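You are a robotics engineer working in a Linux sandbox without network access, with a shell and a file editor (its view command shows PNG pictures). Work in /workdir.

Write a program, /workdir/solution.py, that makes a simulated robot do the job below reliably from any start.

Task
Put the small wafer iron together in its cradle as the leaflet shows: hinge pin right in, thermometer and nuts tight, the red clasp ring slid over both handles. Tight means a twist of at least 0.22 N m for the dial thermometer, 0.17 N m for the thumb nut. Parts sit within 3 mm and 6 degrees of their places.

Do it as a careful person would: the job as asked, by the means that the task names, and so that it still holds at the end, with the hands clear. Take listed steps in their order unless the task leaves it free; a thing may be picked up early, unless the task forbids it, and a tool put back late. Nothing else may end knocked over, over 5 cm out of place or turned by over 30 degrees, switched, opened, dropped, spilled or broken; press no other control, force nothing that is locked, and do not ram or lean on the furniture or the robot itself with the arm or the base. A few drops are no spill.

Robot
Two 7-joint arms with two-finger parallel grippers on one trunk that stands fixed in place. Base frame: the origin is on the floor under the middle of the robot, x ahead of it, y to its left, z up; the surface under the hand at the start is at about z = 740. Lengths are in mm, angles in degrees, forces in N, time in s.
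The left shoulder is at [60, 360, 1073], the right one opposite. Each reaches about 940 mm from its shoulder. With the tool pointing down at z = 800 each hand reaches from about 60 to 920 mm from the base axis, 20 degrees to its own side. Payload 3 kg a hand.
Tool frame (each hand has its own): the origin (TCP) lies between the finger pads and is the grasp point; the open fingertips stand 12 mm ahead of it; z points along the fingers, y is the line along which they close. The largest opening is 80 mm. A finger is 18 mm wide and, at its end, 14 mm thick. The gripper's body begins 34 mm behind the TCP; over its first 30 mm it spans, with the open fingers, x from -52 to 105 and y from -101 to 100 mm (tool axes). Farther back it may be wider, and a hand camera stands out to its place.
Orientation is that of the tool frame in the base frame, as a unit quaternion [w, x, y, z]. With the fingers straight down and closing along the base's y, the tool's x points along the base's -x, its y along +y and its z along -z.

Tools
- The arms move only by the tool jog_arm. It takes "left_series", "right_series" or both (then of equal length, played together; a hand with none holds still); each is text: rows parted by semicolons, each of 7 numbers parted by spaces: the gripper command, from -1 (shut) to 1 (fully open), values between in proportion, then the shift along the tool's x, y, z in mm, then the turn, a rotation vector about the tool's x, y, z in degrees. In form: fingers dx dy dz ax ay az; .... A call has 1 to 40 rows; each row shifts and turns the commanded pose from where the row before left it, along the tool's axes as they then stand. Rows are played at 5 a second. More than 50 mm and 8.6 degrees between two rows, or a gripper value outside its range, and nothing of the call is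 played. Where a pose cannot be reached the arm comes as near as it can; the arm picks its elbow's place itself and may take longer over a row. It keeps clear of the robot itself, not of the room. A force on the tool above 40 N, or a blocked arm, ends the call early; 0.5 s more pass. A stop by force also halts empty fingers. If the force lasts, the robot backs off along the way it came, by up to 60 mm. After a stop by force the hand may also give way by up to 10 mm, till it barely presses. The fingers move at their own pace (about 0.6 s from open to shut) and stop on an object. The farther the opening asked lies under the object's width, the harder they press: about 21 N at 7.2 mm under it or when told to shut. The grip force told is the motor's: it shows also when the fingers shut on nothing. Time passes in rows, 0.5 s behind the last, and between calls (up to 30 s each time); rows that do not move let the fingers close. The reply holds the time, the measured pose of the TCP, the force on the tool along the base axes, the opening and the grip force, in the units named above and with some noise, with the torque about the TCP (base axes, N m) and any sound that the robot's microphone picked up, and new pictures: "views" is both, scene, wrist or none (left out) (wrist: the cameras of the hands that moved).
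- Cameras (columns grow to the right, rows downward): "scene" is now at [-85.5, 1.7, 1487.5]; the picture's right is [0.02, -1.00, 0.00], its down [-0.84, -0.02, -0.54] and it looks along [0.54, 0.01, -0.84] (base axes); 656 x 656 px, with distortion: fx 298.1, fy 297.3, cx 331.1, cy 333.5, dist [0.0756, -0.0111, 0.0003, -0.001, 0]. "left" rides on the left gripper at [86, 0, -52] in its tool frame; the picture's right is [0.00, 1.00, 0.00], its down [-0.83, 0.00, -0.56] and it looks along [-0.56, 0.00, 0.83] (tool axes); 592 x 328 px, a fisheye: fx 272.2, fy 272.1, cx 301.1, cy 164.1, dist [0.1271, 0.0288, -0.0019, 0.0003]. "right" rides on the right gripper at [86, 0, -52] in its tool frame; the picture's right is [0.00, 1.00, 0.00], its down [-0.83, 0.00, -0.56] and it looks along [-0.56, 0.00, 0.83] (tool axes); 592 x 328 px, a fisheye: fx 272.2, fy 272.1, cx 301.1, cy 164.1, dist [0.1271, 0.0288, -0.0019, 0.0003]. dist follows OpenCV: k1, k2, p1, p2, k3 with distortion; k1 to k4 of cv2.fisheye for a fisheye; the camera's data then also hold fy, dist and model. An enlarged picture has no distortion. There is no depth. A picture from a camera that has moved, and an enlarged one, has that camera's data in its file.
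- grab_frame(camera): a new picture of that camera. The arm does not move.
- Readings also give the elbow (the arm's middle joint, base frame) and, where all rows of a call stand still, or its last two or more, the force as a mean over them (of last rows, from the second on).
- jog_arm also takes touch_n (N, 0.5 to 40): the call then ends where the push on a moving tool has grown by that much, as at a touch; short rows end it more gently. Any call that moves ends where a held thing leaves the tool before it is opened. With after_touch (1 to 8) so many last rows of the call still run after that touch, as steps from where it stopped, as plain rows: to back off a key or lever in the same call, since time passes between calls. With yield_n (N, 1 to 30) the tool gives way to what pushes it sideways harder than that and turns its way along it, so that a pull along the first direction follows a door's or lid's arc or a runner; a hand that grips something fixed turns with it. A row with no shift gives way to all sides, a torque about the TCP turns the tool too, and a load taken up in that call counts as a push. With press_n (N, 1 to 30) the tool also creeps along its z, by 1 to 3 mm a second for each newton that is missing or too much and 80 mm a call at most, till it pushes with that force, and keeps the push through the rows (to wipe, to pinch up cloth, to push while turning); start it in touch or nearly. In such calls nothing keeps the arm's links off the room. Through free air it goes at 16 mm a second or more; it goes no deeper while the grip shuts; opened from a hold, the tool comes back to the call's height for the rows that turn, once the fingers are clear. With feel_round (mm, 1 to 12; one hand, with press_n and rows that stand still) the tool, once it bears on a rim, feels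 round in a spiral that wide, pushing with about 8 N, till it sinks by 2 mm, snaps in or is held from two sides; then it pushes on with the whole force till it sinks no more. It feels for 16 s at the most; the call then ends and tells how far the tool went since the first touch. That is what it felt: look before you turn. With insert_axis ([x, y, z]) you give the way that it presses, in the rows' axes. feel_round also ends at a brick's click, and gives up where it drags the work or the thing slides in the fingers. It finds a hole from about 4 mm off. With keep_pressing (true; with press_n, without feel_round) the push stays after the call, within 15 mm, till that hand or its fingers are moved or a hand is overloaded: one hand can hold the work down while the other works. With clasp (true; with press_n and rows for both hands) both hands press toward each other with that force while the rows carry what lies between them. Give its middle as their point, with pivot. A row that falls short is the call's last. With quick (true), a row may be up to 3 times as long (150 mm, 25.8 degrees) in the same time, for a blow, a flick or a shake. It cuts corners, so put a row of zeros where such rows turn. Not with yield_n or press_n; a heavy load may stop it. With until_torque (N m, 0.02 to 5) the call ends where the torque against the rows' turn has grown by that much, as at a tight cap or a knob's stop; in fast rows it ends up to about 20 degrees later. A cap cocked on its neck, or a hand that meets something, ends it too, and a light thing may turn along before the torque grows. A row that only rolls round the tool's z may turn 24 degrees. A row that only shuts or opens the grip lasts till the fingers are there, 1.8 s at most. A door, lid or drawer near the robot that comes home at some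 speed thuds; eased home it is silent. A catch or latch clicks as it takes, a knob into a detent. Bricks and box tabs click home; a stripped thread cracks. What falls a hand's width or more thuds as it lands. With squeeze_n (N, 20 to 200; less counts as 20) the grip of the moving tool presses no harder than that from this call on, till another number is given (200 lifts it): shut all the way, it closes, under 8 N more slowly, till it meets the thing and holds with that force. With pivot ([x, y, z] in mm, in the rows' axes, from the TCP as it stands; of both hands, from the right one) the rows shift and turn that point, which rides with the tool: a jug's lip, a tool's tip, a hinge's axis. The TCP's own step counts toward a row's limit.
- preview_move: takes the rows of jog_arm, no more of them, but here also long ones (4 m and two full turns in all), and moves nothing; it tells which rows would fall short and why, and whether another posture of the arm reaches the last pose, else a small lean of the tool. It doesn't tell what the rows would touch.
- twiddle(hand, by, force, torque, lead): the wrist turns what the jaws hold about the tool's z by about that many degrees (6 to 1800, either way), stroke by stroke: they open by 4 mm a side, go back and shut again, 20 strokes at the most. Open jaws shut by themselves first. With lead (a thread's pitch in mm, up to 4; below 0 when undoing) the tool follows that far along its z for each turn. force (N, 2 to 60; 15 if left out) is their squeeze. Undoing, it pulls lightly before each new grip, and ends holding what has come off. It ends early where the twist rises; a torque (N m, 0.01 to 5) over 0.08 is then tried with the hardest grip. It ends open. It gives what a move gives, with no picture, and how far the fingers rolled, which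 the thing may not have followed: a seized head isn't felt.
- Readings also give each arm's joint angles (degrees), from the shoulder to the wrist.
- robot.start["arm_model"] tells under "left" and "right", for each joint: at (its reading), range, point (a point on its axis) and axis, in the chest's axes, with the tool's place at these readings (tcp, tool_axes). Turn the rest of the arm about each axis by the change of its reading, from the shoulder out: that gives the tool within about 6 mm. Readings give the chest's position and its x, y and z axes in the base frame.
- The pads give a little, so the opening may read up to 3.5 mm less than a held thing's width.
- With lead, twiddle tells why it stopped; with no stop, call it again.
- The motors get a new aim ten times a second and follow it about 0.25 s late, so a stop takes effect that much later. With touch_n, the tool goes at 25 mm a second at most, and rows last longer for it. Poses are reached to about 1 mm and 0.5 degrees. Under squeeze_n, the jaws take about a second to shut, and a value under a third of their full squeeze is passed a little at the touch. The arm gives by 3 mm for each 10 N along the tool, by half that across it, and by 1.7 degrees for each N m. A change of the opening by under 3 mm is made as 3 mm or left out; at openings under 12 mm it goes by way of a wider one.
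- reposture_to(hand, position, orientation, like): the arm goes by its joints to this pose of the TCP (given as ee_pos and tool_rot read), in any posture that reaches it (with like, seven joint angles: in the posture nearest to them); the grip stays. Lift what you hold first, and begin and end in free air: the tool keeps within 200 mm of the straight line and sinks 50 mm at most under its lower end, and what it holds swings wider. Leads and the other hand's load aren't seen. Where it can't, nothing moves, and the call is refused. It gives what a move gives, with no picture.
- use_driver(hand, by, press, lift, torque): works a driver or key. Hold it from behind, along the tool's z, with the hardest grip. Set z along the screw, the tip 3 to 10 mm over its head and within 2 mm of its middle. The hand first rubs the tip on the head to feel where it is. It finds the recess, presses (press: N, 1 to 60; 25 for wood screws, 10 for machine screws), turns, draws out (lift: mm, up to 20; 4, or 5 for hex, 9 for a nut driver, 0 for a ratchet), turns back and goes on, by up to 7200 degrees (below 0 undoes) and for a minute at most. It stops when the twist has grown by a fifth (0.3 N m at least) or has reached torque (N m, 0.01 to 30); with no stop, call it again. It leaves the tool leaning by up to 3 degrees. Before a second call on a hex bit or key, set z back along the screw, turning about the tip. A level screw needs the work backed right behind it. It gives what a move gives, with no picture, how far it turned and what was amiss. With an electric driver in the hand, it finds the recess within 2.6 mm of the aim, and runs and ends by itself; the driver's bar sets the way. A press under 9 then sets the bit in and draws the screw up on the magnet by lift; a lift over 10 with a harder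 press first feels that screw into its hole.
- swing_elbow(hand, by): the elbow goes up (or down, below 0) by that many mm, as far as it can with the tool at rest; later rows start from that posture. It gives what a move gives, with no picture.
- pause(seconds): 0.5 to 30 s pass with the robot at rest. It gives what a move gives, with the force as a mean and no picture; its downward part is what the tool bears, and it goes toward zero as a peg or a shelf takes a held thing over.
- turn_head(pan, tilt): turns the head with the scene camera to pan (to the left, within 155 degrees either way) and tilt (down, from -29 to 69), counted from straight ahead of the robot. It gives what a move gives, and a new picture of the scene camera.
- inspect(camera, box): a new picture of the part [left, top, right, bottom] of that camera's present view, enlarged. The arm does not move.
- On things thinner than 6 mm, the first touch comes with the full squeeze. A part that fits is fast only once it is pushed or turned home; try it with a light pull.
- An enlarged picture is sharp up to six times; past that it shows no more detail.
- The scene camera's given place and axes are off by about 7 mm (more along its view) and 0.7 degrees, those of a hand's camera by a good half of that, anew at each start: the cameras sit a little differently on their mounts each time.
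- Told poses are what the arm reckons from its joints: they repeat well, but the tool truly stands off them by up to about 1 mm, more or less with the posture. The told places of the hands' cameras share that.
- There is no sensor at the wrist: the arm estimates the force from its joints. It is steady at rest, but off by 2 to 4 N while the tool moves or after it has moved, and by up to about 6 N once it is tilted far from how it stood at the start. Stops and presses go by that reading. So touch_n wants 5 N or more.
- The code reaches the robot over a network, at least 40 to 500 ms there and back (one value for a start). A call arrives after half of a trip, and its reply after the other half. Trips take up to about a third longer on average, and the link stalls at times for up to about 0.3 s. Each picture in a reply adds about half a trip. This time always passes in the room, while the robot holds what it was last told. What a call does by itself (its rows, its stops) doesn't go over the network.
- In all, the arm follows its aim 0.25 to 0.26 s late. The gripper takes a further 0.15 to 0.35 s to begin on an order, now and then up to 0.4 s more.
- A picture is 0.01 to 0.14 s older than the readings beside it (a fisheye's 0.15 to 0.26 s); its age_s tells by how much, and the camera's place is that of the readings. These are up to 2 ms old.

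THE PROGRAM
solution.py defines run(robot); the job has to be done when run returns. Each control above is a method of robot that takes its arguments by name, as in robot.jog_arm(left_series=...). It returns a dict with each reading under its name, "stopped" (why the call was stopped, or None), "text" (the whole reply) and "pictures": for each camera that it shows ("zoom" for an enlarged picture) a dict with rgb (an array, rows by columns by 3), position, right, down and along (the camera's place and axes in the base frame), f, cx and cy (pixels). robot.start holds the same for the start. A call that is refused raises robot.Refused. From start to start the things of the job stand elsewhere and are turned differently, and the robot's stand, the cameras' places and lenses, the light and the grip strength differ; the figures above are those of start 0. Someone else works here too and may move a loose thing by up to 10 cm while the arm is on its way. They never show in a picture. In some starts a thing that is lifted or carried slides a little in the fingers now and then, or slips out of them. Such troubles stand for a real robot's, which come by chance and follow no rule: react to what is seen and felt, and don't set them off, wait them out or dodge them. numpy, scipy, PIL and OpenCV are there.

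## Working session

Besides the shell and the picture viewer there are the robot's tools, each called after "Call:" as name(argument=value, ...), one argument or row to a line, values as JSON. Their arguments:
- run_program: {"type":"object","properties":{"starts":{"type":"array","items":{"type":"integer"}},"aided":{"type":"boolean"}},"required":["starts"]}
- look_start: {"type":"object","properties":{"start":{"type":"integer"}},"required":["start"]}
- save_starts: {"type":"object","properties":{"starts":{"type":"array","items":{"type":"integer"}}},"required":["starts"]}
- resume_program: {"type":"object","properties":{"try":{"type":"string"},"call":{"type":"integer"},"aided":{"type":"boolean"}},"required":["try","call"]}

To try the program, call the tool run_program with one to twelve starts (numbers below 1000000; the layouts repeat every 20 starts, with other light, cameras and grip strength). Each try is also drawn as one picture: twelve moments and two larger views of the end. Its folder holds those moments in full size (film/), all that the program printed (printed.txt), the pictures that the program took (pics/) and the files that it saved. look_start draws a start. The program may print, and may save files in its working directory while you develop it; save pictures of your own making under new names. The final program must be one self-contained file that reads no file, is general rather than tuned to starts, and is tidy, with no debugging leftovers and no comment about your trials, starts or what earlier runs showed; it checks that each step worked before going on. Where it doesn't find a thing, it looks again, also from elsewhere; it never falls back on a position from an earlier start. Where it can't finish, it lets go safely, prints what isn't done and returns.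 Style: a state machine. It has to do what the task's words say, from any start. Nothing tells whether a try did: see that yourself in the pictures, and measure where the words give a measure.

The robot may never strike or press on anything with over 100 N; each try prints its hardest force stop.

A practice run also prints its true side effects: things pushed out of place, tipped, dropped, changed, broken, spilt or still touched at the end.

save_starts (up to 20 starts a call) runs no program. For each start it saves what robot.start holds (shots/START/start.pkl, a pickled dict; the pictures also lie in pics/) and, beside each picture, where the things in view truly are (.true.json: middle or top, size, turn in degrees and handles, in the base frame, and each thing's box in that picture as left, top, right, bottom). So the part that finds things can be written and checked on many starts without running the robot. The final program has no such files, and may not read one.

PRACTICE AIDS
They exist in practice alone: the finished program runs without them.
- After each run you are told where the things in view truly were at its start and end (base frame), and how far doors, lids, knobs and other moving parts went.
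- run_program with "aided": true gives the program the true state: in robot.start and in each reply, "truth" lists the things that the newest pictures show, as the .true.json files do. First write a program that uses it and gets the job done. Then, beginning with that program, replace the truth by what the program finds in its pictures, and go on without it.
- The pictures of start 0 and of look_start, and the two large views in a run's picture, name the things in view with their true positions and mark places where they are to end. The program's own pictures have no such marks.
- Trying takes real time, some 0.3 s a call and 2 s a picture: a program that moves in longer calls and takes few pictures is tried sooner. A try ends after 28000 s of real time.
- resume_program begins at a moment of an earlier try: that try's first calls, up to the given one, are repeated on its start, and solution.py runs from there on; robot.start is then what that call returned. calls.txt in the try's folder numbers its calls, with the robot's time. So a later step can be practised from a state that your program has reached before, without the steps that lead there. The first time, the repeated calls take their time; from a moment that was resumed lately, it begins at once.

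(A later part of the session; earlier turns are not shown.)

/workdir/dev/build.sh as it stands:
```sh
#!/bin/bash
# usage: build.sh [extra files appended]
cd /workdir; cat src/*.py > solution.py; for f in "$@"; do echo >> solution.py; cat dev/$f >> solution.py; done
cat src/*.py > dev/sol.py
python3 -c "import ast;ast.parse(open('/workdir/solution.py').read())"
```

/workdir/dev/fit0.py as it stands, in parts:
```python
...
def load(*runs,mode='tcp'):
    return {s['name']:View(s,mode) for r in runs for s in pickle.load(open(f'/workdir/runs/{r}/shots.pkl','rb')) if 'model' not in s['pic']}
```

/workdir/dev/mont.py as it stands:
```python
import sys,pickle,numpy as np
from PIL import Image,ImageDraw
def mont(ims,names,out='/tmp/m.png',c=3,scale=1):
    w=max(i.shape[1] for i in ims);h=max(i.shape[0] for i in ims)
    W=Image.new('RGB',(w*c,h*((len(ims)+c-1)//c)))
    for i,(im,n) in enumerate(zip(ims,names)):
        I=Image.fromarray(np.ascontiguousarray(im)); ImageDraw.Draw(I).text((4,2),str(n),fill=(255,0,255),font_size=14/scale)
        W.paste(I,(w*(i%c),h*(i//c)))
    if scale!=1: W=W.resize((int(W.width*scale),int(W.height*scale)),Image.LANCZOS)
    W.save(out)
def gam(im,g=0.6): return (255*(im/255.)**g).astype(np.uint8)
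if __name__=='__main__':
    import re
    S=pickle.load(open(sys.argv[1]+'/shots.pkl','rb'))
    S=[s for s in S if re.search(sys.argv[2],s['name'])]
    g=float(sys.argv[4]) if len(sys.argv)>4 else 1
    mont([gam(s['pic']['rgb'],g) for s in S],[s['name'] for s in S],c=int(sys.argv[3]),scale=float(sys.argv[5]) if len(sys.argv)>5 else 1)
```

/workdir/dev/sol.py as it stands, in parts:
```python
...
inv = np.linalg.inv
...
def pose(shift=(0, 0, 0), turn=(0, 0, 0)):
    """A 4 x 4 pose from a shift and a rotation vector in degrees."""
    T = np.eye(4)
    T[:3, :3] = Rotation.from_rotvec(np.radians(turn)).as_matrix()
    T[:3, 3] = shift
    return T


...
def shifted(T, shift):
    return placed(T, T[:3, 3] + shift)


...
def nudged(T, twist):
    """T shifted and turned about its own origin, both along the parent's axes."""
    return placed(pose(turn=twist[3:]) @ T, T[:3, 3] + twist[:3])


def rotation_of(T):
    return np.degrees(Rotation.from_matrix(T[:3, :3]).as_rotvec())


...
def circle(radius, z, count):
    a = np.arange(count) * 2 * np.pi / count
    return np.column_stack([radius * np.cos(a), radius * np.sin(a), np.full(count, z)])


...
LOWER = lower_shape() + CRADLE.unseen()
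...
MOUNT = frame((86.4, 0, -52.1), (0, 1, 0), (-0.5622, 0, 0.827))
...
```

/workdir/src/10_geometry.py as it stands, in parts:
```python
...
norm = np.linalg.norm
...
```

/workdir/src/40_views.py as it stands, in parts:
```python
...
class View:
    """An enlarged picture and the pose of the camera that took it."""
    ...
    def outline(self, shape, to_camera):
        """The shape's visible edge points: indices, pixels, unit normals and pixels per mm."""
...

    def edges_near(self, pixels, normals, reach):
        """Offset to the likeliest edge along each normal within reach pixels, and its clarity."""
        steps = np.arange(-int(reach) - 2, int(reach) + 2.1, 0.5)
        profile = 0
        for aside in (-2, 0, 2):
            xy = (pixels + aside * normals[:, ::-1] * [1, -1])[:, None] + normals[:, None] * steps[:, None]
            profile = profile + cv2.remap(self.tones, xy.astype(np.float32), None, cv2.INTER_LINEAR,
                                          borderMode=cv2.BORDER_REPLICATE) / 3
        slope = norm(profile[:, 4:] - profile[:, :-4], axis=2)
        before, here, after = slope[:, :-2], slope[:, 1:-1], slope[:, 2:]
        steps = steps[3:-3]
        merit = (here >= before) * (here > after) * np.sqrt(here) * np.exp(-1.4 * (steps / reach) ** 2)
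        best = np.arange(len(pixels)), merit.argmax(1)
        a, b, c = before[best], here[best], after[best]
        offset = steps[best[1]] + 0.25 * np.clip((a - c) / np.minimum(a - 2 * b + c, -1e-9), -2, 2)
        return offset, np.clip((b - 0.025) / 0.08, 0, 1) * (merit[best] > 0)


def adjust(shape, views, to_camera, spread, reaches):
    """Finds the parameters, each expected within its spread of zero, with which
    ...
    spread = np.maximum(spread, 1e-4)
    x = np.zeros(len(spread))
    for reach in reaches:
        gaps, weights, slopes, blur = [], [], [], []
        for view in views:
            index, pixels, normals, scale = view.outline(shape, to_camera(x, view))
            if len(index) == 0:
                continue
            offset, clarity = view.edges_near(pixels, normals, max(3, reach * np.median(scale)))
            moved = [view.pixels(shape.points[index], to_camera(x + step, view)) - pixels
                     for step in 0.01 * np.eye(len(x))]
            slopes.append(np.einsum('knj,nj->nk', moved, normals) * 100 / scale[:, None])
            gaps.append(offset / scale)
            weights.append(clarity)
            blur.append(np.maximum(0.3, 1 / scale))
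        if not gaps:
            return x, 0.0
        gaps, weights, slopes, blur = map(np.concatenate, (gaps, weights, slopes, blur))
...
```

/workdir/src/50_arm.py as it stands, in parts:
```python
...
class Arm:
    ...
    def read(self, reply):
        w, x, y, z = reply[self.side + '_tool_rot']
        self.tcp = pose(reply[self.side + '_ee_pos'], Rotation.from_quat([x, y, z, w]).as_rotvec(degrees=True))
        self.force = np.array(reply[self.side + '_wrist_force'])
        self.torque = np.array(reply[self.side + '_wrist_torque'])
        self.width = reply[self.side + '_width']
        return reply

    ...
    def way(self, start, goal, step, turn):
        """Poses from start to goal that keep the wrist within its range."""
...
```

View /tmp/m.png

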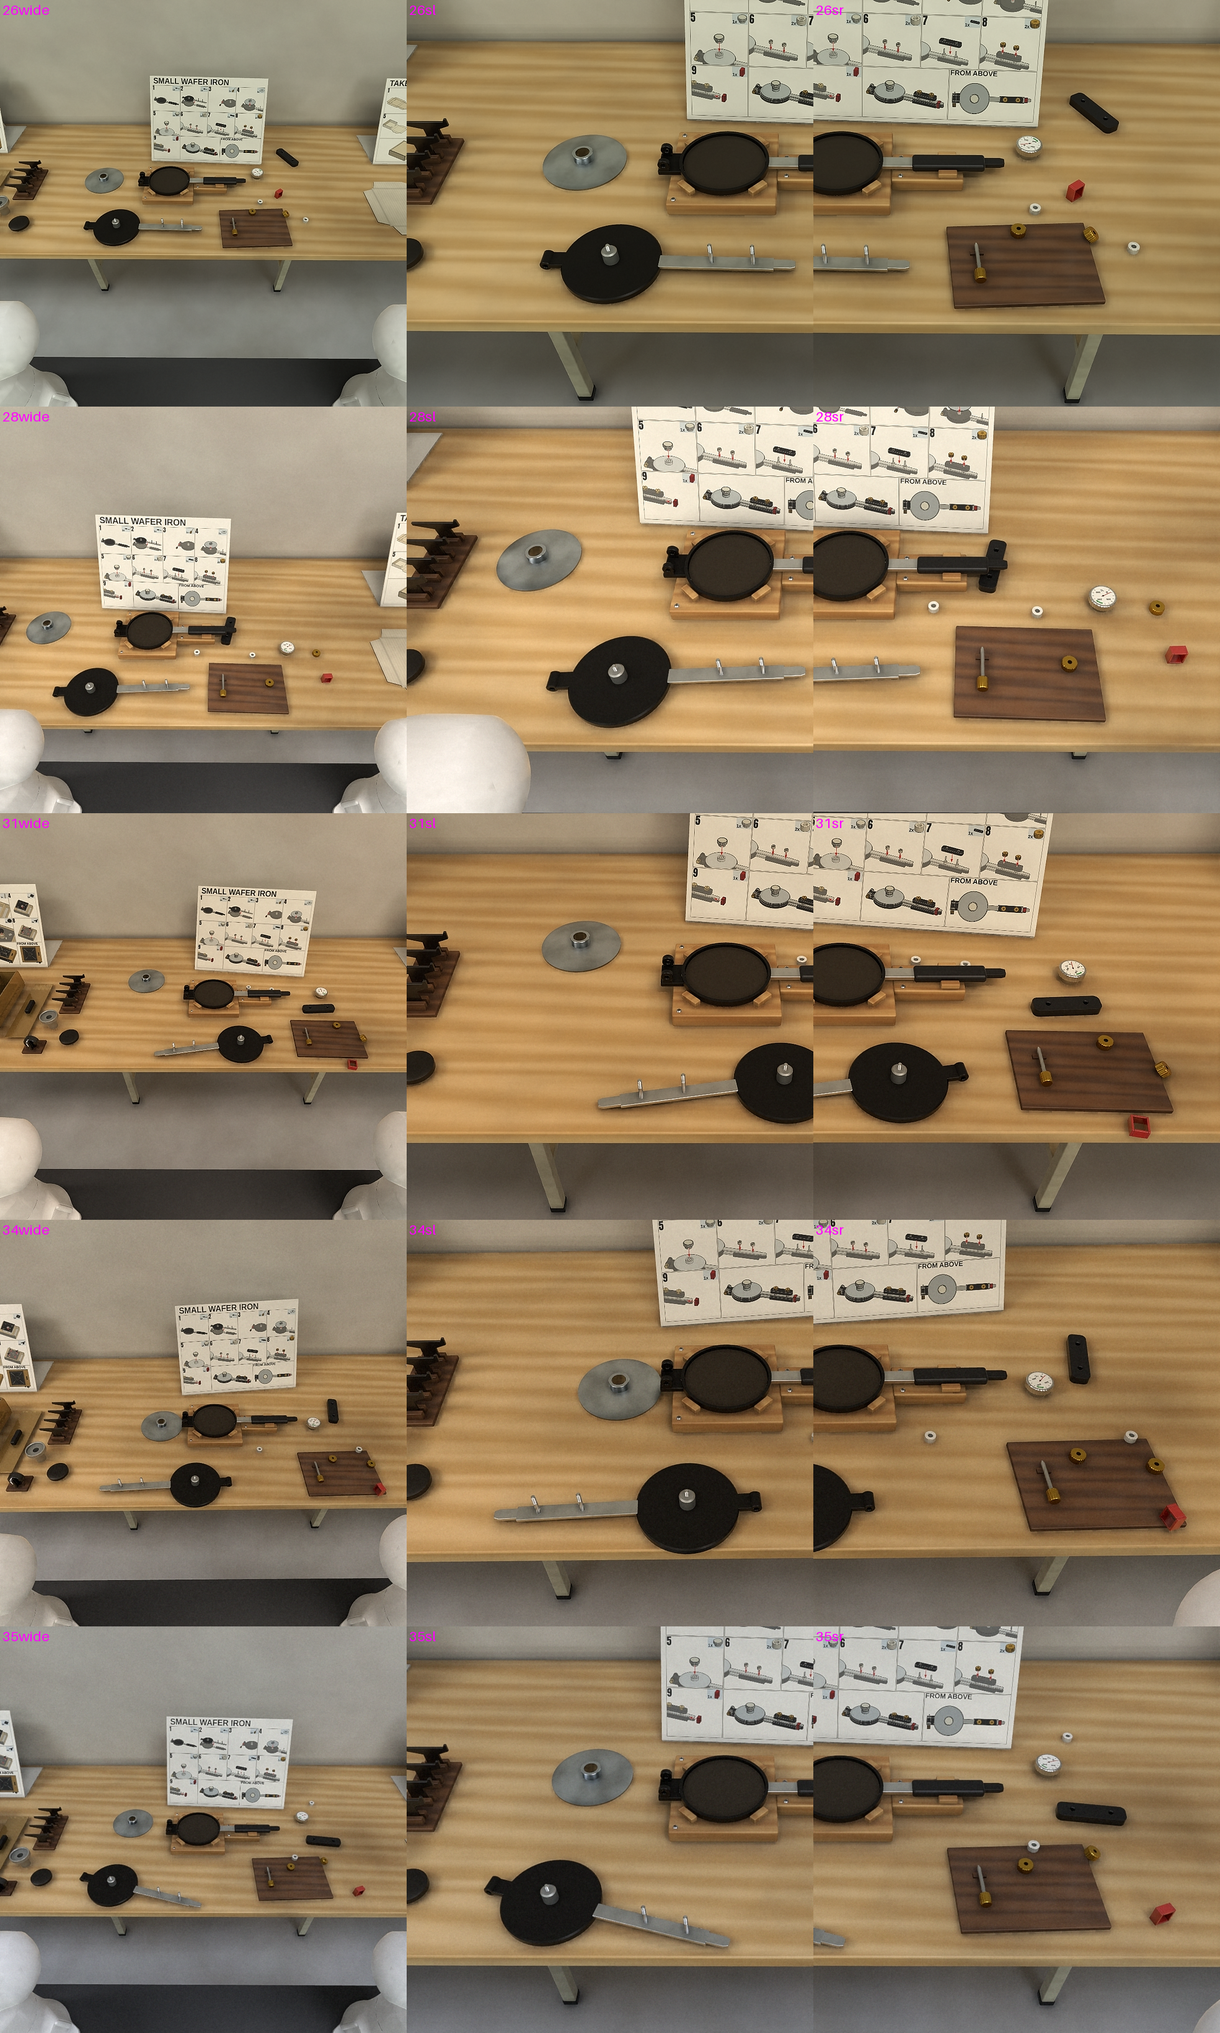

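```bash
cd /workdir; cat dev/fit0.py | head -80; echo ------; cat dev/g2.py | head -60
```

```text
import numpy as np, cv2, pickle
from scipy.spatial.transform import Rotation
from scipy.optimize import least_squares
from explib import quat2R
def unit(v): 
    v=np.asarray(v,float); return v/np.maximum(np.linalg.norm(v,axis=-1,keepdims=True),1e-12)
def turn(v): return Rotation.from_rotvec(np.radians(v)).as_matrix()
def pose(p=(0,0,0),R=None):
    T=np.eye(4); T[:3,3]=p
    if R is not None: T[:3,:3]=R
    return T
def apply(T,P): return np.asarray(P,float)@T[:3,:3].T+T[:3,3]
inv=np.linalg.inv
MOUNT=pose([86.4,0,-52.1],np.array([[0,1,0],[-.827,0,-.5622],[-.5622,0,.827]]).T)
class Shape:
    def __init__(s,p,t,n1,n2,crease,solids=()):
        s.p,s.t,s.n1,s.n2,s.crease,s.solids=p,t,n1,n2,crease,list(solids)
    def __add__(s,o):
        return Shape(*[np.concatenate([getattr(s,k),getattr(o,k)]) for k in('p','t','n1','n2','crease')],s.solids+o.solids)
    def at(s,p=(0,0,0),R=np.eye(3)):
        p=np.asarray(p,float)
        return Shape(s.p@R.T+p,s.t@R.T,s.n1@R.T,s.n2@R.T,s.crease,[(n@R.T,d+n@R.T@p) for n,d in s.solids])
    def seen(s,eye,others=()):
        v=eye-s.p; a=(s.n1*v).sum(1)>0; b=(s.n2*v).sum(1)>0
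        ok=(a!=b)|(a&b&s.crease)
        idx=np.flatnonzero(ok)
        for n,d in s.solids+list(others):
            idx=idx[~blocked(s.p[idx],eye,n,d)]
        return idx
def blocked(P,eye,n,d):
    h=P@n.T-d+0.15; g=(eye-P)@n.T
    with np.errstate(divide='ignore',invalid='ignore'): t=-h/g
    lo=np.where(g<0,t,0).max(1,initial=0); hi=np.where(g>0,t,1).min(1,initial=1)
    return lo<hi
def loft(rings,along=1,up=4,creases=()):
    V=np.array(rings,float); K,n=V.shape[:2]; W=np.roll(V,-1,1)
    side=unit(np.cross(W[:-1]-V[:-1]+W[1:]-V[1:],V[1:]-V[:-1]))
    cap=np.tile([0,0,1.],(1,n,1)); N=np.concatenate([-cap,side,cap])
    E=[]
    cnt=np.broadcast_to(along,n)
    for k in range(K):
        for i in range(n):
            for f in (np.arange(cnt[i])+.5)/cnt[i]:
                E.append((V[k,i]+f*(W[k,i]-V[k,i]),W[k,i]-V[k,i],N[k,i],N[k+1,i],k in creases))
    ups=np.broadcast_to(up,K-1)
    for k in range(K-1):
        for i in range(n):
            for f in (np.arange(ups[k])+.5)/max(1,ups[k]):
                E.append((V[k,i]+f*(V[k+1,i]-V[k,i]),V[k+1,i]-V[k,i],side[k,i-1],side[k,i],False))
    p,t,n1,n2,c=map(np.array,zip(*E))
    nn=np.concatenate([side.reshape(-1,3),[[0,0,-1],[0,0,1]]]); dd=np.r_[(side*V[:-1]).sum(2).ravel(),-V[0,0,2],V[-1,0,2]]
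    return Shape(p,unit(t),n1,n2,c,[(nn,dd)])
def circ(r,z,n): 
    a=np.arange(n)*2*np.pi/n; return np.c_[r*np.cos(a),r*np.sin(a),np.full(n,z)]
def lathe(prof,n=48,up=4,creases=()):
    k=2/(1+np.cos(np.pi/n))
    return loft([circ(r*k,z,n) for r,z in prof],1,up,creases)
def prism(out,z0,z1,along=8,up=3,creases=()):
    out=np.array(out,float); return loft([np.c_[out,np.full(len(out),z)] for z in(z0,z1)],along,up,creases)
def mark(r,z,n=32,sign=1):
    p=circ(r,z,n); t=unit(np.cross([0,0,1],p)); N=np.tile([0,0,1.*sign],(n,1))
    return Shape(p,t,N,N,np.ones(n,bool))
def rect(x0,x1,y0,y1): return [(x0,y0),(x1,y0),(x1,y1),(x0,y1)]
def rrect(x0,x1,y0,y1,r,m=4):
    o=[]
    for (cx,cy),a0 in zip([(x1-r,y0+r),(x1-r,y1-r),(x0+r,y1-r),(x0+r,y0+r)],[-90,0,90,180]):
        for a in np.radians(a0+np.arange(m+1)*90/m): o.append((cx+r*np.cos(a),cy+r*np.sin(a)))
    return o
class View:
    def __init__(s,sh,mode='tcp'):
        c=sh['pic']; s.name=sh['name']; s.hand=sh['hand']; s.rgb=c['rgb']; s.f=c['f']; s.c=np.array([c['cx'],c['cy']])
        A=np.array([c['right'],c['down'],c['along']]).T; u,_,vt=np.linalg.svd(A); A=u@vt
        s.tool=pose(c['position'],A)@inv(MOUNT)
        if mode=='tcp' and sh['pos'] is not None: s.tool[:3,3]=sh['pos']
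        L=np.log(cv2.GaussianBlur(s.rgb.astype(np.float32),(0,0),0.8)+20)
        s.F=np.dstack([L.mean(2),1.5*(L[...,0]-L[...,2]),1.5*(L[...,0]-L[...,1])]).astype(np.float32)
        s.cam=s.tool@MOUNT
    def project(s,P,cam=None):
        cam=s.cam if cam is None else cam
        Q=(P-cam[:3,3])@cam[:3,:3]; return Q[...,:2]/Q[...,2:]*s.f+s.c
------
from fit0 import *
from mont import mont
import sys,functools
mode=sys.argv[1]
V=load('003_start0','004_start0',mode=mode)
X90=turn([-90,0,0])
def tongue(a,b,c,w,w2): return [(a,-w),(b,-w),(c,-w2),(c,w2),(b,w),(a,w)]
@functools.lru_cache(4)
def _lower(d):
    d=type('D',(),dict(d))
    s=lathe([(d.R,d.H0),(d.R,d.H)],96,creases=(1,))+mark(d.Ri,d.H,64)
    s+=prism(rect(d.tx,-66,-d.tw,d.tw),d.tz0,d.tz1,along=[10,14,10,14],creases=())
    for sg in(-1,1):
        lug=lathe([(d.lr-1,d.l0),(d.lr,d.l0+1),(d.lr,d.l1-1),(d.lr-1,d.l1)],32,up=[0,3,0])+mark(d.hr,d.l1)+mark(d.hr,d.l0,sign=-1)
        s+=lug.at([-d.hx,0,d.hz],turn([90*sg,0,0]))
    s+=prism(rect(66,120,-d.bw,d.bw),d.bz0,d.bz1,along=[16,1,16,1])
    r=2.5
    s+=loft([np.c_[rrect(d.g0+i,d.g1-i,-d.gw+i,d.gw-i,3.2-i,2),np.full(12,z)] for i,z in[(r,d.gz0),(.7,d.gz0+.7),(0,d.gz0+r),(0,d.gz1-r),(.7,d.gz1-.7),(r,d.gz1)]],along=[1,1,8,1,1,30,1,1,8,1,1,30],up=[0,0,2,0,0])
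    s+=prism(tongue(230,d.e0,d.e1,d.ew,d.ew2),d.ez0,d.ez1,along=[12,4,6,4,12,1])
    return s
L=dict(H0=1.5,R=71.5,H=12.5,Ri=66.8,tx=-104.3,tw=22,tz0=0,tz1=7,lr=9,l0=14,l1=22,hr=3.3,hx=94,hz=20,bw=11,bz0=5,bz1=9,g0=118,g1=235,gw=14,gz0=0,gz1=13,e0=260,e1=267,ew=7.5,ew2=5.5,ez0=3,ez1=11)
blocks=[prism(rect(-6,6,-15,15),0,9).at([77.5*np.cos(a),77.5*np.sin(a),0],turn([0,0,np.degrees(a)])) for a in np.radians([45,135,225,315])]
occ=[s for b in blocks for s in b.solids]
def cam(v,x):
    h=v.hand[0]
    return v.tool@pose([x.get(v.name+k,0) for k in'xyz'])@MOUNT@pose([x[h+k] for k in('x','y','z')],turn([x[h+k] for k in('a','b','c')]))@np.diag([1+x[h+'f']/100,1+x[h+'f']/100+x[h+'g']/100,1,1])
names=[f'iron{i}z' for i in range(10)]+['end0z','end1z','end2z','pl0z']
def build(x):
    s=_lower(tuple((k,x[k]) for k in L)); s=Shape(s.p,s.t,s.n1,s.n2,s.crease,s.solids+occ).at([x['X'],x['Y'],x['Z']],turn([0,0,x['yaw']]))
    return [(V[n],cam(V[n],x),s) for n in names]
x=dict(L,lf=0,rf=0,lg=0,rg=0,X=592,Y=75.5,Z=764,yaw=-90,lx=2.27,ly=-4.04,lz=-2.49,la=0,lb=-.22,lc=.25,rx=0,ry=0,rz=0,ra=0,rb=0,rc=0)
sig={k:1.5 for k in L}; sig.update(lf=1,rf=.5,lg=.2,tz0=.05,gz0=.05,R=.2,X=3,Y=3,Z=.01,yaw=1,lx=3,ly=3,lz=3,la=.4,lb=.4,lc=.4,rx=3,ry=3,rz=3,ra=.3,rb=.3,rc=.3)
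for n in names:
    for k in 'xyz': x[n+k]=0; sig[n+k]=.4
x=fit(x,sig,build,reaches=(3,3,2,2,1.2,.8,.6),verbose=False)
x=fit(x,sig,build,reaches=(1,.6,.5),verbose=False);print({k:round(float(v),2) for k,v in x.items() if k[:-1] not in names});print(np.round([[x[n+k] for k in "xyz"] for n in names],1).T, np.std([[x[n+k] for k in "xyz"] for n in names[:10]]))
pickle.dump(x,open('lower.pkl','wb'))
mont([overlay(*b) for b in build(x) if b[0].name in('iron0z','iron7z','iron8z','iron9z','end0z','end1z')],['']*6,c=3)
```

```bash
cd /workdir; cat >> src/40_views.py <<'E'


def fit_camera(views, iron):
    """The hand camera's mount and focal scale, and the iron's pose, from views of the lower half."""
    def to_camera(x, view):
        slack = x[13:].reshape(-1, 3)[views.index(view)]
        camera = shifted(view.tool, slack) @ MOUNT @ pose(x[6:9], x[9:12])
        return np.diag([1 + x[12] / 100] * 2 + [1, 1]) @ inv(camera) @ nudged(iron, x[:6])

    spread = [8, 8, 0.7, 0.1, 0.1, 1] + [4] * 3 + [0.4] * 3 + [0.7] + [0.3] * 3 * len(views)
    x, match = adjust(LOWER, views, to_camera, spread, (9, 7, 5, 3, 2, 1.2, 0.8, 0.6, 0.5))
    return MOUNT @ pose(x[6:9], x[9:12]), 1 + x[12] / 100, nudged(iron, x[:6]), match
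E
dev/build.sh; cat > dev/off.py <<'E'
import sys,pickle,time
sys.path.insert(0,'/workdir/dev')
from sol import *
from mont import *
np.set_printoptions(precision=2,suppress=True,linewidth=160)
def dataset(s): return pickle.load(open(f'/workdir/runs/008_start{s}/data.pkl','rb'))
def truths(D,n): return [t for (m,c),t in D['truth'].items() if m==n]
def mkview(d,mount=None,focus=1.0):
    return View(d,d['camera'] if mount is None else d['tool']@mount,d['tool'],focus)
def overlay(view,shape,T,im=None,col=(0,255,0),g=0.7,up=1):
    im=gam(view.rgb,g).copy() if im is None else im
    if up!=1 and im.shape[0]==view.rgb.shape[0]: im=cv2.resize(im,None,fx=up,fy=up,interpolation=cv2.INTER_CUBIC)
    i,px,n,sc=view.outline(shape,inv(view.camera)@T)
    for p in px:
        p=(p+.5)*up-.5
        cv2.circle(im,(int(p[0]*16),int(p[1]*16)),16,col,-1,cv2.LINE_AA,4)
    return im
E
cat > dev/t1.py <<'E'
from off import *
out={}
for s in (22,26,28,31,34,35):
    D=dataset(s); X,Y,_=truths(D,'small iron lower half')[0]['centre']
    I=pose((X,Y+81,764),(0,0,-90))
    for h in 'lr':
        V=[mkview(D[k]) for k in D if k[:2]=='c'+h and len(k)==3]
        if len(V)<2: print(s,h,len(V)); continue
        t=time.time()
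        m,f,J,match=fit_camera(V,nudged(I,np.r_[4,-3,0,0,0,.5]))
        d=inv(MOUNT)@m
        print(s,h,len(V),d[:3,3],rotation_of(d),round(f,4),(J-I)[:3,3],rotation_of(J@inv(I)),round(match,2),round(time.time()-t,1))
        out[s,h]=m,f,J
pickle.dump(out,open('/workdir/dev/cal.pkl','wb'))
E
cd dev; python3 t1.py
```

```text
22 l 5 [ 2.16  2.55 -1.76] [ 0.21  0.14 -0.37] 1.0016 [ 0.31 -1.1  -0.08] [-0.03 -0.02  0.06] 0.79 0.3
22 r 5 [-2.62 -1.84  3.65] [-0.61  0.1  -0.24] 1.0063 [ 0.74 -4.23  0.12] [-0.02 -0.01  0.52] 0.41 0.3
26 l 5 [ 0.92 -2.67 -1.06] [-0.21  0.33  0.03] 0.9948 [ 0.02 -1.09  0.02] [-0.03 -0.03  0.15] 0.73 0.3
26 r 2 [-2.43  0.94  0.08] [-0.11 -0.08 -0.21] 0.9982 [ 0.99  0.57 -0.01] [-0.   -0.01  0.24] 0.84 0.1
28 l 5 [ 2.37 -3.49  4.95] [0.14 0.55 0.34] 1.0054 [ 0.69 -0.09  0.19] [-0.03 -0.04 -0.08] 0.79 0.3
28 r 5 [-0.99 -3.99 -0.93] [0.02 0.05 0.35] 0.9999 [-0.23 -0.53  0.05] [-0.03 -0.01  0.25] 0.76 0.3
31 l 3 [-3.27 -0.12 -2.56] [-0.23  0.38 -0.04] 0.9995 [ 0.22 -0.5  -0.06] [ 0.   -0.03  0.37] 0.74 0.2
31 r 4 [ 4.68  3.16 -1.  ] [ 0.05 -0.1   0.14] 0.9941 [ 0.34 -0.23 -0.08] [0.01 0.   0.13] 0.73 0.2
34 l 5 [-1.51 -0.36  0.76] [-0.03  0.19  0.23] 0.9993 [-0.13 -1.54  0.02] [-0.01 -0.01 -0.04] 0.78 0.3
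34 r 5 [ 3.72 -2.47 10.39] [ 0.19 -0.03  0.24] 0.9996 [ 0.08 -0.16  0.3 ] [0.   0.03 0.2 ] 0.75 0.3
35 l 5 [-0.02 -0.93  2.09] [-0.14  0.07 -0.07] 0.9996 [-0.2  -1.12  0.08] [-0.02 -0.01  0.24] 0.77 0.3
35 r 5 [ 0.99 -0.16 -1.26] [-0.26 -0.04 -0.04] 0.9964 [-0.02 -1.23 -0.02] [-0.   -0.01 -0.23] 0.75 0.3
```

```bash
cd /workdir/dev; cat > t2.py <<'E'
from off import *
C=pickle.load(open('cal.pkl','rb'))
ims=[];ns=[]
for s,h in ((22,'r'),(28,'l')):
    D=dataset(s); m,f,J=C[s,h]
    for k in ('c%s0'%h,'c%s1'%h,'c%s3'%h):
        ims.append(overlay(mkview(D[k],m,f),LOWER,J,g=.5)); ns.append(k)
mont(ims,ns,c=3)
E
python3 t2.py
```

```text
(no output)
```

View /tmp/m.png

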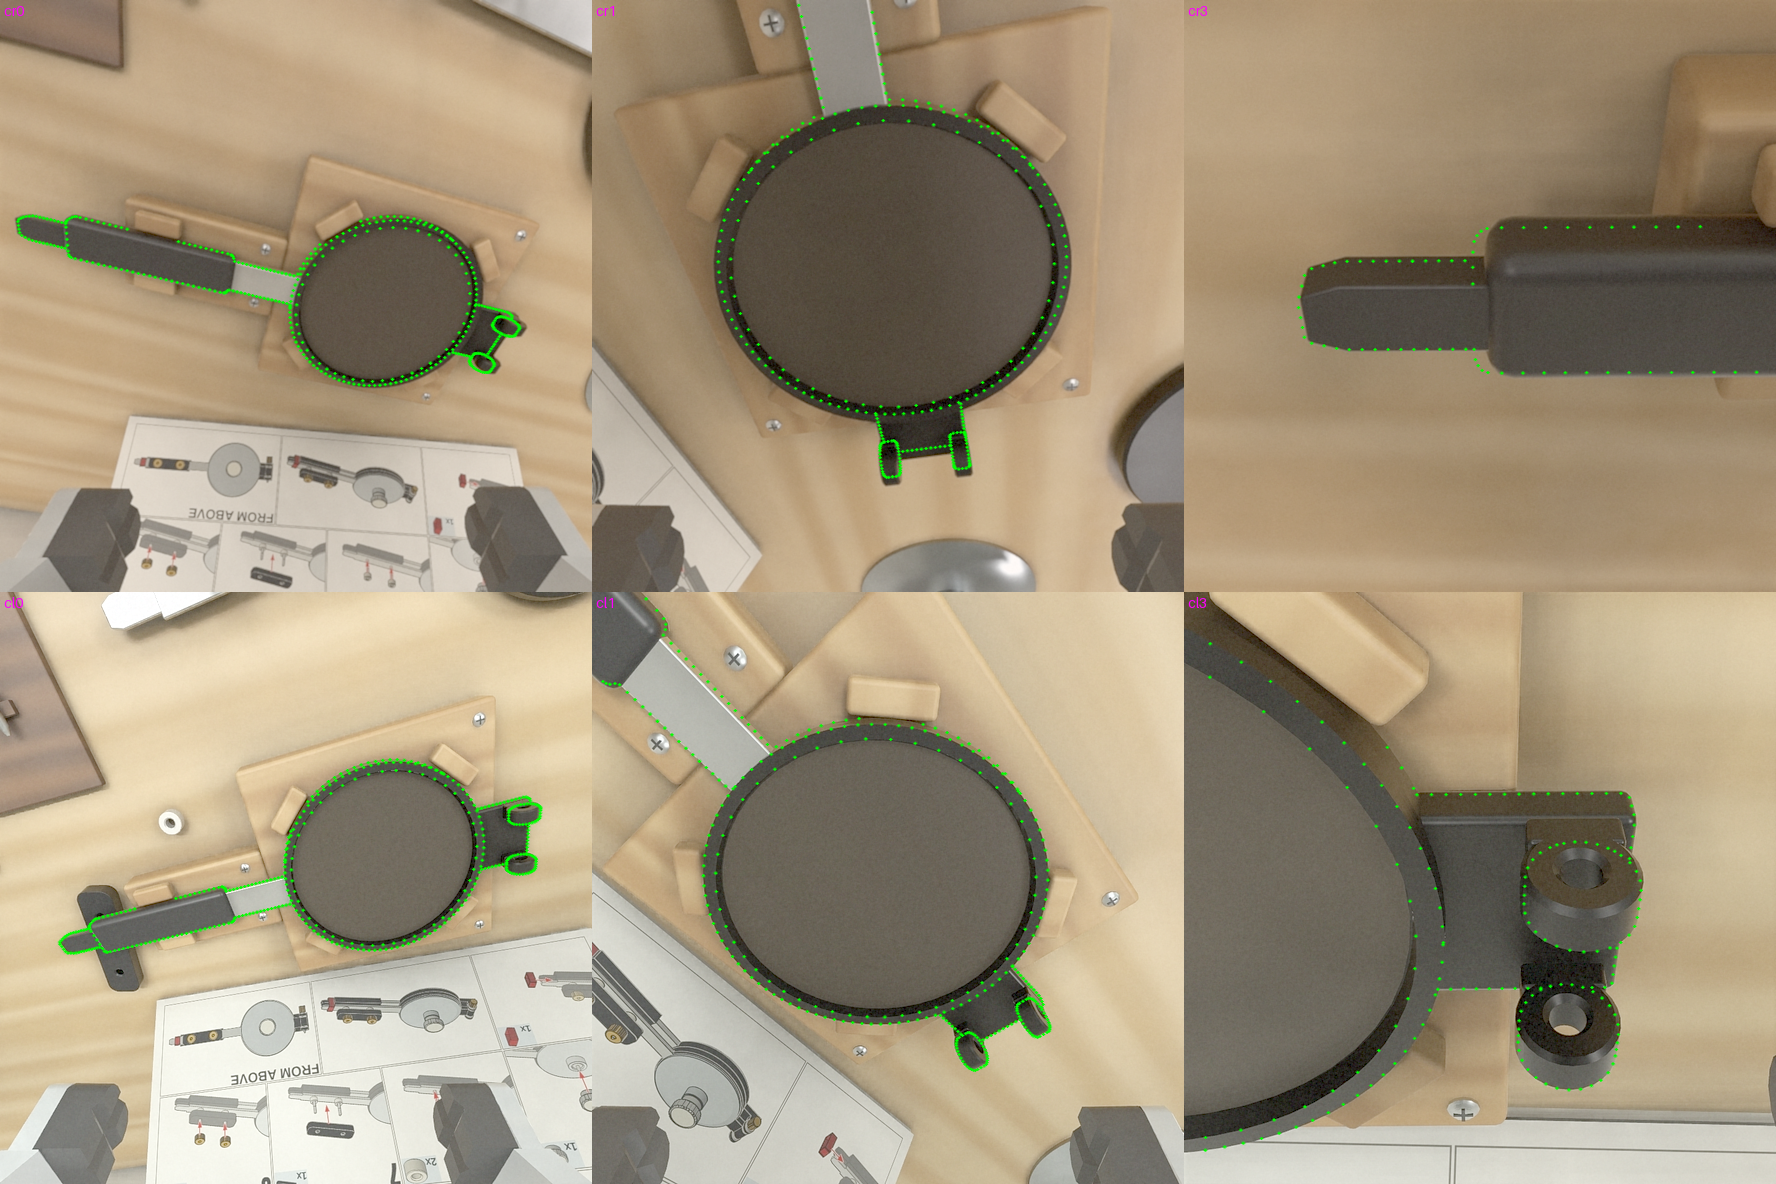

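```bash
cd /workdir; python3 - <<'E'
import re
s=open('src/40_views.py').read()
s=s.replace('''    def edges_near(self, pixels, normals, reach):''','''    def best_shift(self, pixels, normals, reach):
        """The shift, within reach pixels, that lays most of an outline on edges running its way."""
        stride = max(1, int(reach / 14))
        tones = cv2.GaussianBlur(self.tones, (0, 0), 0.3 + 0.6 * stride)
        across, down = (cv2.Scharr(tones, cv2.CV_32F, *order) * stride / 8 for order in ((1, 0), (0, 1)))
        products = np.dstack([(a * b).sum(2) for a, b in ((across, across), (across, down), (down, down))])
        grid = np.arange(-int(reach / stride), int(reach / stride) + 1) * stride
        shifts = np.array(list(itertools.product(grid, grid)))
        at = np.clip(np.rint(pixels).astype(int) + shifts[:, None], 0, len(tones) - 1)
        nx, ny = normals.T
        blend = np.column_stack([nx * nx - 2 * ny * ny, 6 * nx * ny, ny * ny - 2 * nx * nx])
        energy = (products[at[..., 1], at[..., 0]] * blend).sum(2)
        merit = np.tanh(np.sqrt(np.maximum(energy, 0)) / 0.25).mean(1)
        return shifts[np.argmax(merit * (1 - 0.1 * (norm(shifts, axis=1) / reach) ** 2))]

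    def edges_near(self, pixels, normals, reach):''')
s=s.replace('''            offset, clarity = view.edges_near(pixels, normals, max(3, reach * np.median(scale)))
''','''            window = max(3, reach * np.median(scale))
            if reach > 3:
                offset, clarity = normals @ view.best_shift(pixels, normals, window), np.ones(len(index))
            else:
                offset, clarity = view.edges_near(pixels, normals, window)
''')
s=s.replace("(9, 7, 5, 3, 2, 1.2, 0.8, 0.6, 0.5)","(16, 6, 2, 1.2, 0.8, 0.6, 0.5)")
open('src/40_views.py','w').write(s)
E
dev/build.sh; cd dev; python3 t1.py; cat > t3.py <<'E'
from off import *
# colour statistics
for s in (22,26,28,31,34,35):
    D=dataset(s)
    for k in ('wide','sr','cl0','cl2','cr0','cr3','thumb nut0','clasp ring0','hinge pin0z'):
        if k in D:
            L=np.log(D[k]['rgb'].reshape(-1,3)+8.); F=np.c_[L.mean(1),L[:,0]-L[:,2],L[:,0]-L[:,1]]
            w=F[:,1]>np.percentile(F[:,1],50)
            print(s,k,np.median(F[w],0),end=' | ')
    print()
E
python3 t3.py
```

```text
22 l 5 [ 2.17  2.52 -1.77] [ 0.2   0.14 -0.38] 1.0016 [ 0.3  -1.1  -0.08] [-0.03 -0.03  0.08] 0.79 0.7
22 r 5 [ 0.72 -3.58 -1.81] [-0.99 -0.65 -0.68] 1.0034 [ 0.02 -1.    0.  ] [-0.05  0.01  1.04] 0.35 0.6
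26 l 5 [ 0.92 -2.67 -1.06] [-0.21  0.33  0.03] 0.9947 [ 0.02 -1.09  0.02] [-0.03 -0.03  0.15] 0.73 0.6
26 r 2 [-2.43  0.95  0.08] [-0.11 -0.09 -0.21] 0.9982 [ 1.01  0.57 -0.01] [-0.   -0.01  0.24] 0.84 0.2
28 l 5 [ 3.23 -5.12  2.12] [-0.29  0.46  0.44] 1.0081 [1.34 1.04 0.15] [ 0.    0.01 -0.14] 0.55 0.6
28 r 5 [-0.96 -3.98 -0.92] [0.02 0.04 0.35] 0.9998 [-0.23 -0.53  0.05] [-0.02 -0.01  0.25] 0.76 0.6
31 l 3 [-3.2  -0.19 -2.49] [-0.25  0.36 -0.06] 0.9992 [ 0.21 -0.5  -0.06] [ 0.01 -0.04  0.39] 0.74 0.4
31 r 4 [ 4.68  3.14 -0.98] [ 0.05 -0.1   0.14] 0.994 [ 0.35 -0.23 -0.08] [0.01 0.   0.13] 0.73 0.5
34 l 5 [-1.51 -0.37  0.76] [-0.03  0.19  0.23] 0.9993 [-0.13 -1.53  0.02] [-0.01 -0.01 -0.04] 0.78 0.6
34 r 5 [ 3.32 -2.04  1.19] [ 0.01 -0.27 -1.01] 1.0093 [ 1.27 -1.53  0.08] [ 0.   -0.03  1.17] 0.39 0.6
35 l 5 [-0.03 -0.93  2.07] [-0.14  0.08 -0.07] 0.9997 [-0.2  -1.12  0.08] [-0.02 -0.01  0.24] 0.77 0.6
35 r 5 [ 1.01 -0.13 -1.28] [-0.25 -0.04 -0.05] 0.9965 [-0.03 -1.23 -0.02] [ 0.   -0.01 -0.22] 0.75 0.6
22 wide [4.76 0.54 0.17] | 22 sr [4.69 0.62 0.21] | 22 cl0 [4.81 0.71 0.29] | 22 cl2 [4.7  0.72 0.3 ] | 22 cr0 [4.69 0.7  0.28] | 22 cr3 [4.38 0.73 0.28] | 22 thumb nut0 [4.23 0.71 0.34] | 22 clasp ring0 [4.66 0.74 0.29] | 22 hinge pin0z [4.23 0.71 0.36] | 
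26 wide [4.89 0.52 0.15] | 26 sr [4.82 0.63 0.19] | 26 cl0 [4.94 0.6  0.2 ] | 26 cl2 [4.86 0.61 0.21] | 26 cr0 [4.83 0.62 0.21] | 26 cr3 [4.65 0.67 0.23] | 26 thumb nut0 [4.33 0.66 0.29] | 26 clasp ring0 [4.77 0.67 0.23] | 26 hinge pin0z [4.42 0.66 0.3 ] | 
28 wide [5.03 0.58 0.2 ] | 28 sr [4.95 0.66 0.24] | 28 cl0 [5.06 0.55 0.18] | 28 cl2 [4.82 0.55 0.19] | 28 cr0 [4.95 0.58 0.2 ] | 28 cr3 [4.6  0.63 0.22] | 28 hinge pin0z [4.3  0.64 0.31] | 
31 wide [4.9  0.65 0.24] | 31 sr [4.84 0.75 0.28] | 31 cl2 [4.82 0.7  0.27] | 31 cr0 [4.68 0.79 0.3 ] | 31 cr3 [4.49 0.81 0.32] | 31 thumb nut0 [4.26 0.81 0.38] | 31 clasp ring0 [4.19 0.79 0.36] | 31 hinge pin0z [4.21 0.81 0.4 ] | 
34 wide [4.84 0.61 0.22] | 34 sr [4.76 0.69 0.25] | 34 cl0 [4.89 0.63 0.21] | 34 cl2 [4.9  0.65 0.23] | 34 cr0 [4.88 0.67 0.24] | 34 cr3 [4.67 0.71 0.26] | 34 thumb nut0 [4.39 0.68 0.31] | 34 hinge pin0z [4.39 0.69 0.33] | 
35 wide [4.89 0.46 0.16] | 35 sr [4.82 0.53 0.2 ] | 35 cl0 [4.9  0.53 0.21] | 35 cl2 [4.8  0.53 0.22] | 35 cr0 [4.74 0.57 0.23] | 35 cr3 [4.59 0.61 0.24] | 35 thumb nut0 [4.29 0.59 0.3 ] | 35 hinge pin0z [4.28 0.59 0.31] | 
```

```bash
cd /workdir/dev; cat > t4.py <<'E'
from off import *
import sol
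old=View.best_shift
def bs(self,p,n,r):
    s=old(self,p,n,r); print('   ',len(p),round(r),s,end=''); return s
View.best_shift=bs
for s,h in ((22,'r'),(34,'r'),(28,'l')):
    D=dataset(s); X,Y,_=truths(D,'small iron lower half')[0]['centre']
    I=pose((X,Y+81,764),(0,0,-90))
    V=[mkview(D[k]) for k in D if k[:2]=='c'+h and len(k)==3]
    m,f,J,match=fit_camera(V,nudged(I,np.r_[4,-3,0,0,0,.5])); print(match)
    if s==34:
        mont([overlay(v,LOWER,nudged(I,np.r_[4,-3,0,0,0,.5])) for v in V],'01234',scale=.6)
E
python3 t4.py
```

```text
    412 20 [13 -5]    296 33 [10  8]    402 37 [ 0 -8]    69 83 [ 5 -5]    239 47 [ 12 -21]    412 8 [ 0 -1]    301 12 [ 3 -1]    402 13 [ 0 -1]    69 30 [14  6]    223 17 [-1  1]0.34656920634544564
    412 20 [8 0]    297 33 [0 4]    402 37 [-10  -2]    69 83 [-5 10]    240 47 [12 -6]    411 8 [0 0]    301 12 [1 2]    402 14 [-6  7]    69 30 [0 6]    234 17 [1 1]0.3873717949706435
    414 21 [ 0 -3]    315 34 [ 0 10]    375 39 [-14  -2]    168 87 [ 0 18]    210 50 [-3 -3]    415 8 [0 0]    315 13 [-1  1]    372 14 [-2 -2]    168 33 [-2  4]    210 19 [2 1]0.5520955648185687
```

View /tmp/m.png

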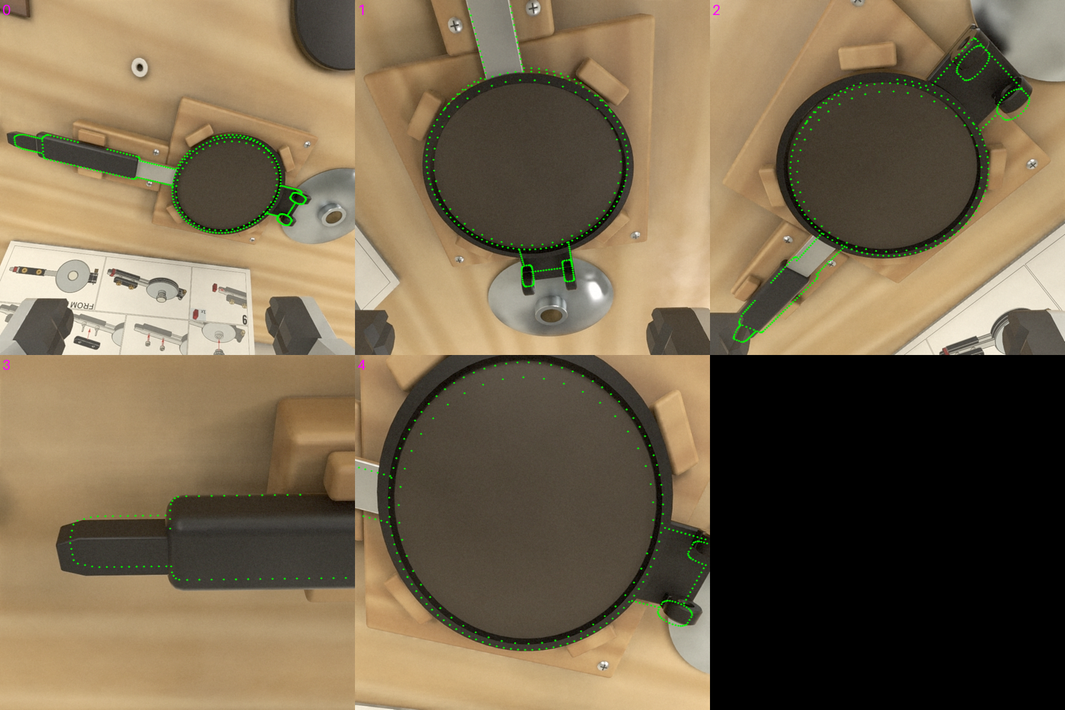

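```bash
cd /workdir/dev; cat > t5.py <<'E'
from off import *
def feats(rgb):
    L=np.log(cv2.GaussianBlur(rgb.astype(np.float32),(0,0),0.8)+8); r,g,b=cv2.split(L)
    return np.dstack([(r+g+b)/3,r-b,r-g])
def ref(F):
    F=F[::4,::4].reshape(-1,3); w=(F[:,1]>np.percentile(F[:,1],50)); F=F[w]; return np.median(F[F[:,0]>np.percentile(F[:,0],30)],0)
def classes(F):
    l,w,r=cv2.split(F)
    im=np.zeros(F.shape,np.uint8)+np.uint8([90,70,40])
    im[(r>0.06)&(l<-.45)]=(60,20,60)
    im[(w<-.3)&(l>-.75)]=(120,160,200)
    im[(w<-.3)&(l>-.1)]=255
    im[(l<-.75)&(w<-.15)]=0
    im[(w>.35)]=(255,220,0)
    im[(r>.5)&(r>w)]=(255,0,0)
    return im
ims=[];ns=[]
for s in map(int,sys.argv[1].split(',')):
    D=dataset(s)
    for k in sys.argv[2].split(','):
        if k not in D: continue
        rk='sr' if k in('wide','sr','sl') else 'cl0' if k[:2] in('cl','up') and k[2]!='a' or 'cover' in k else 'cr0'
        if rk not in D: rk='cl2'
        F=feats(D[k]['rgb'])-ref(feats(D[rk]['rgb'])).astype(np.float32)
        ims.append(classes(F)); ns.append(f'{s}{k}')
mont(ims,ns,c=int(sys.argv[3]),scale=float(sys.argv[4]))
E
python3 t5.py 22,31,35 "sl,sr,cr1,heat cover0,hinge pin0,dial thermometer0z,heat spacer0,thumb nut0z,thumb nut1z,clasp ring0z" 5 0.5
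```

```text
(no output)
```

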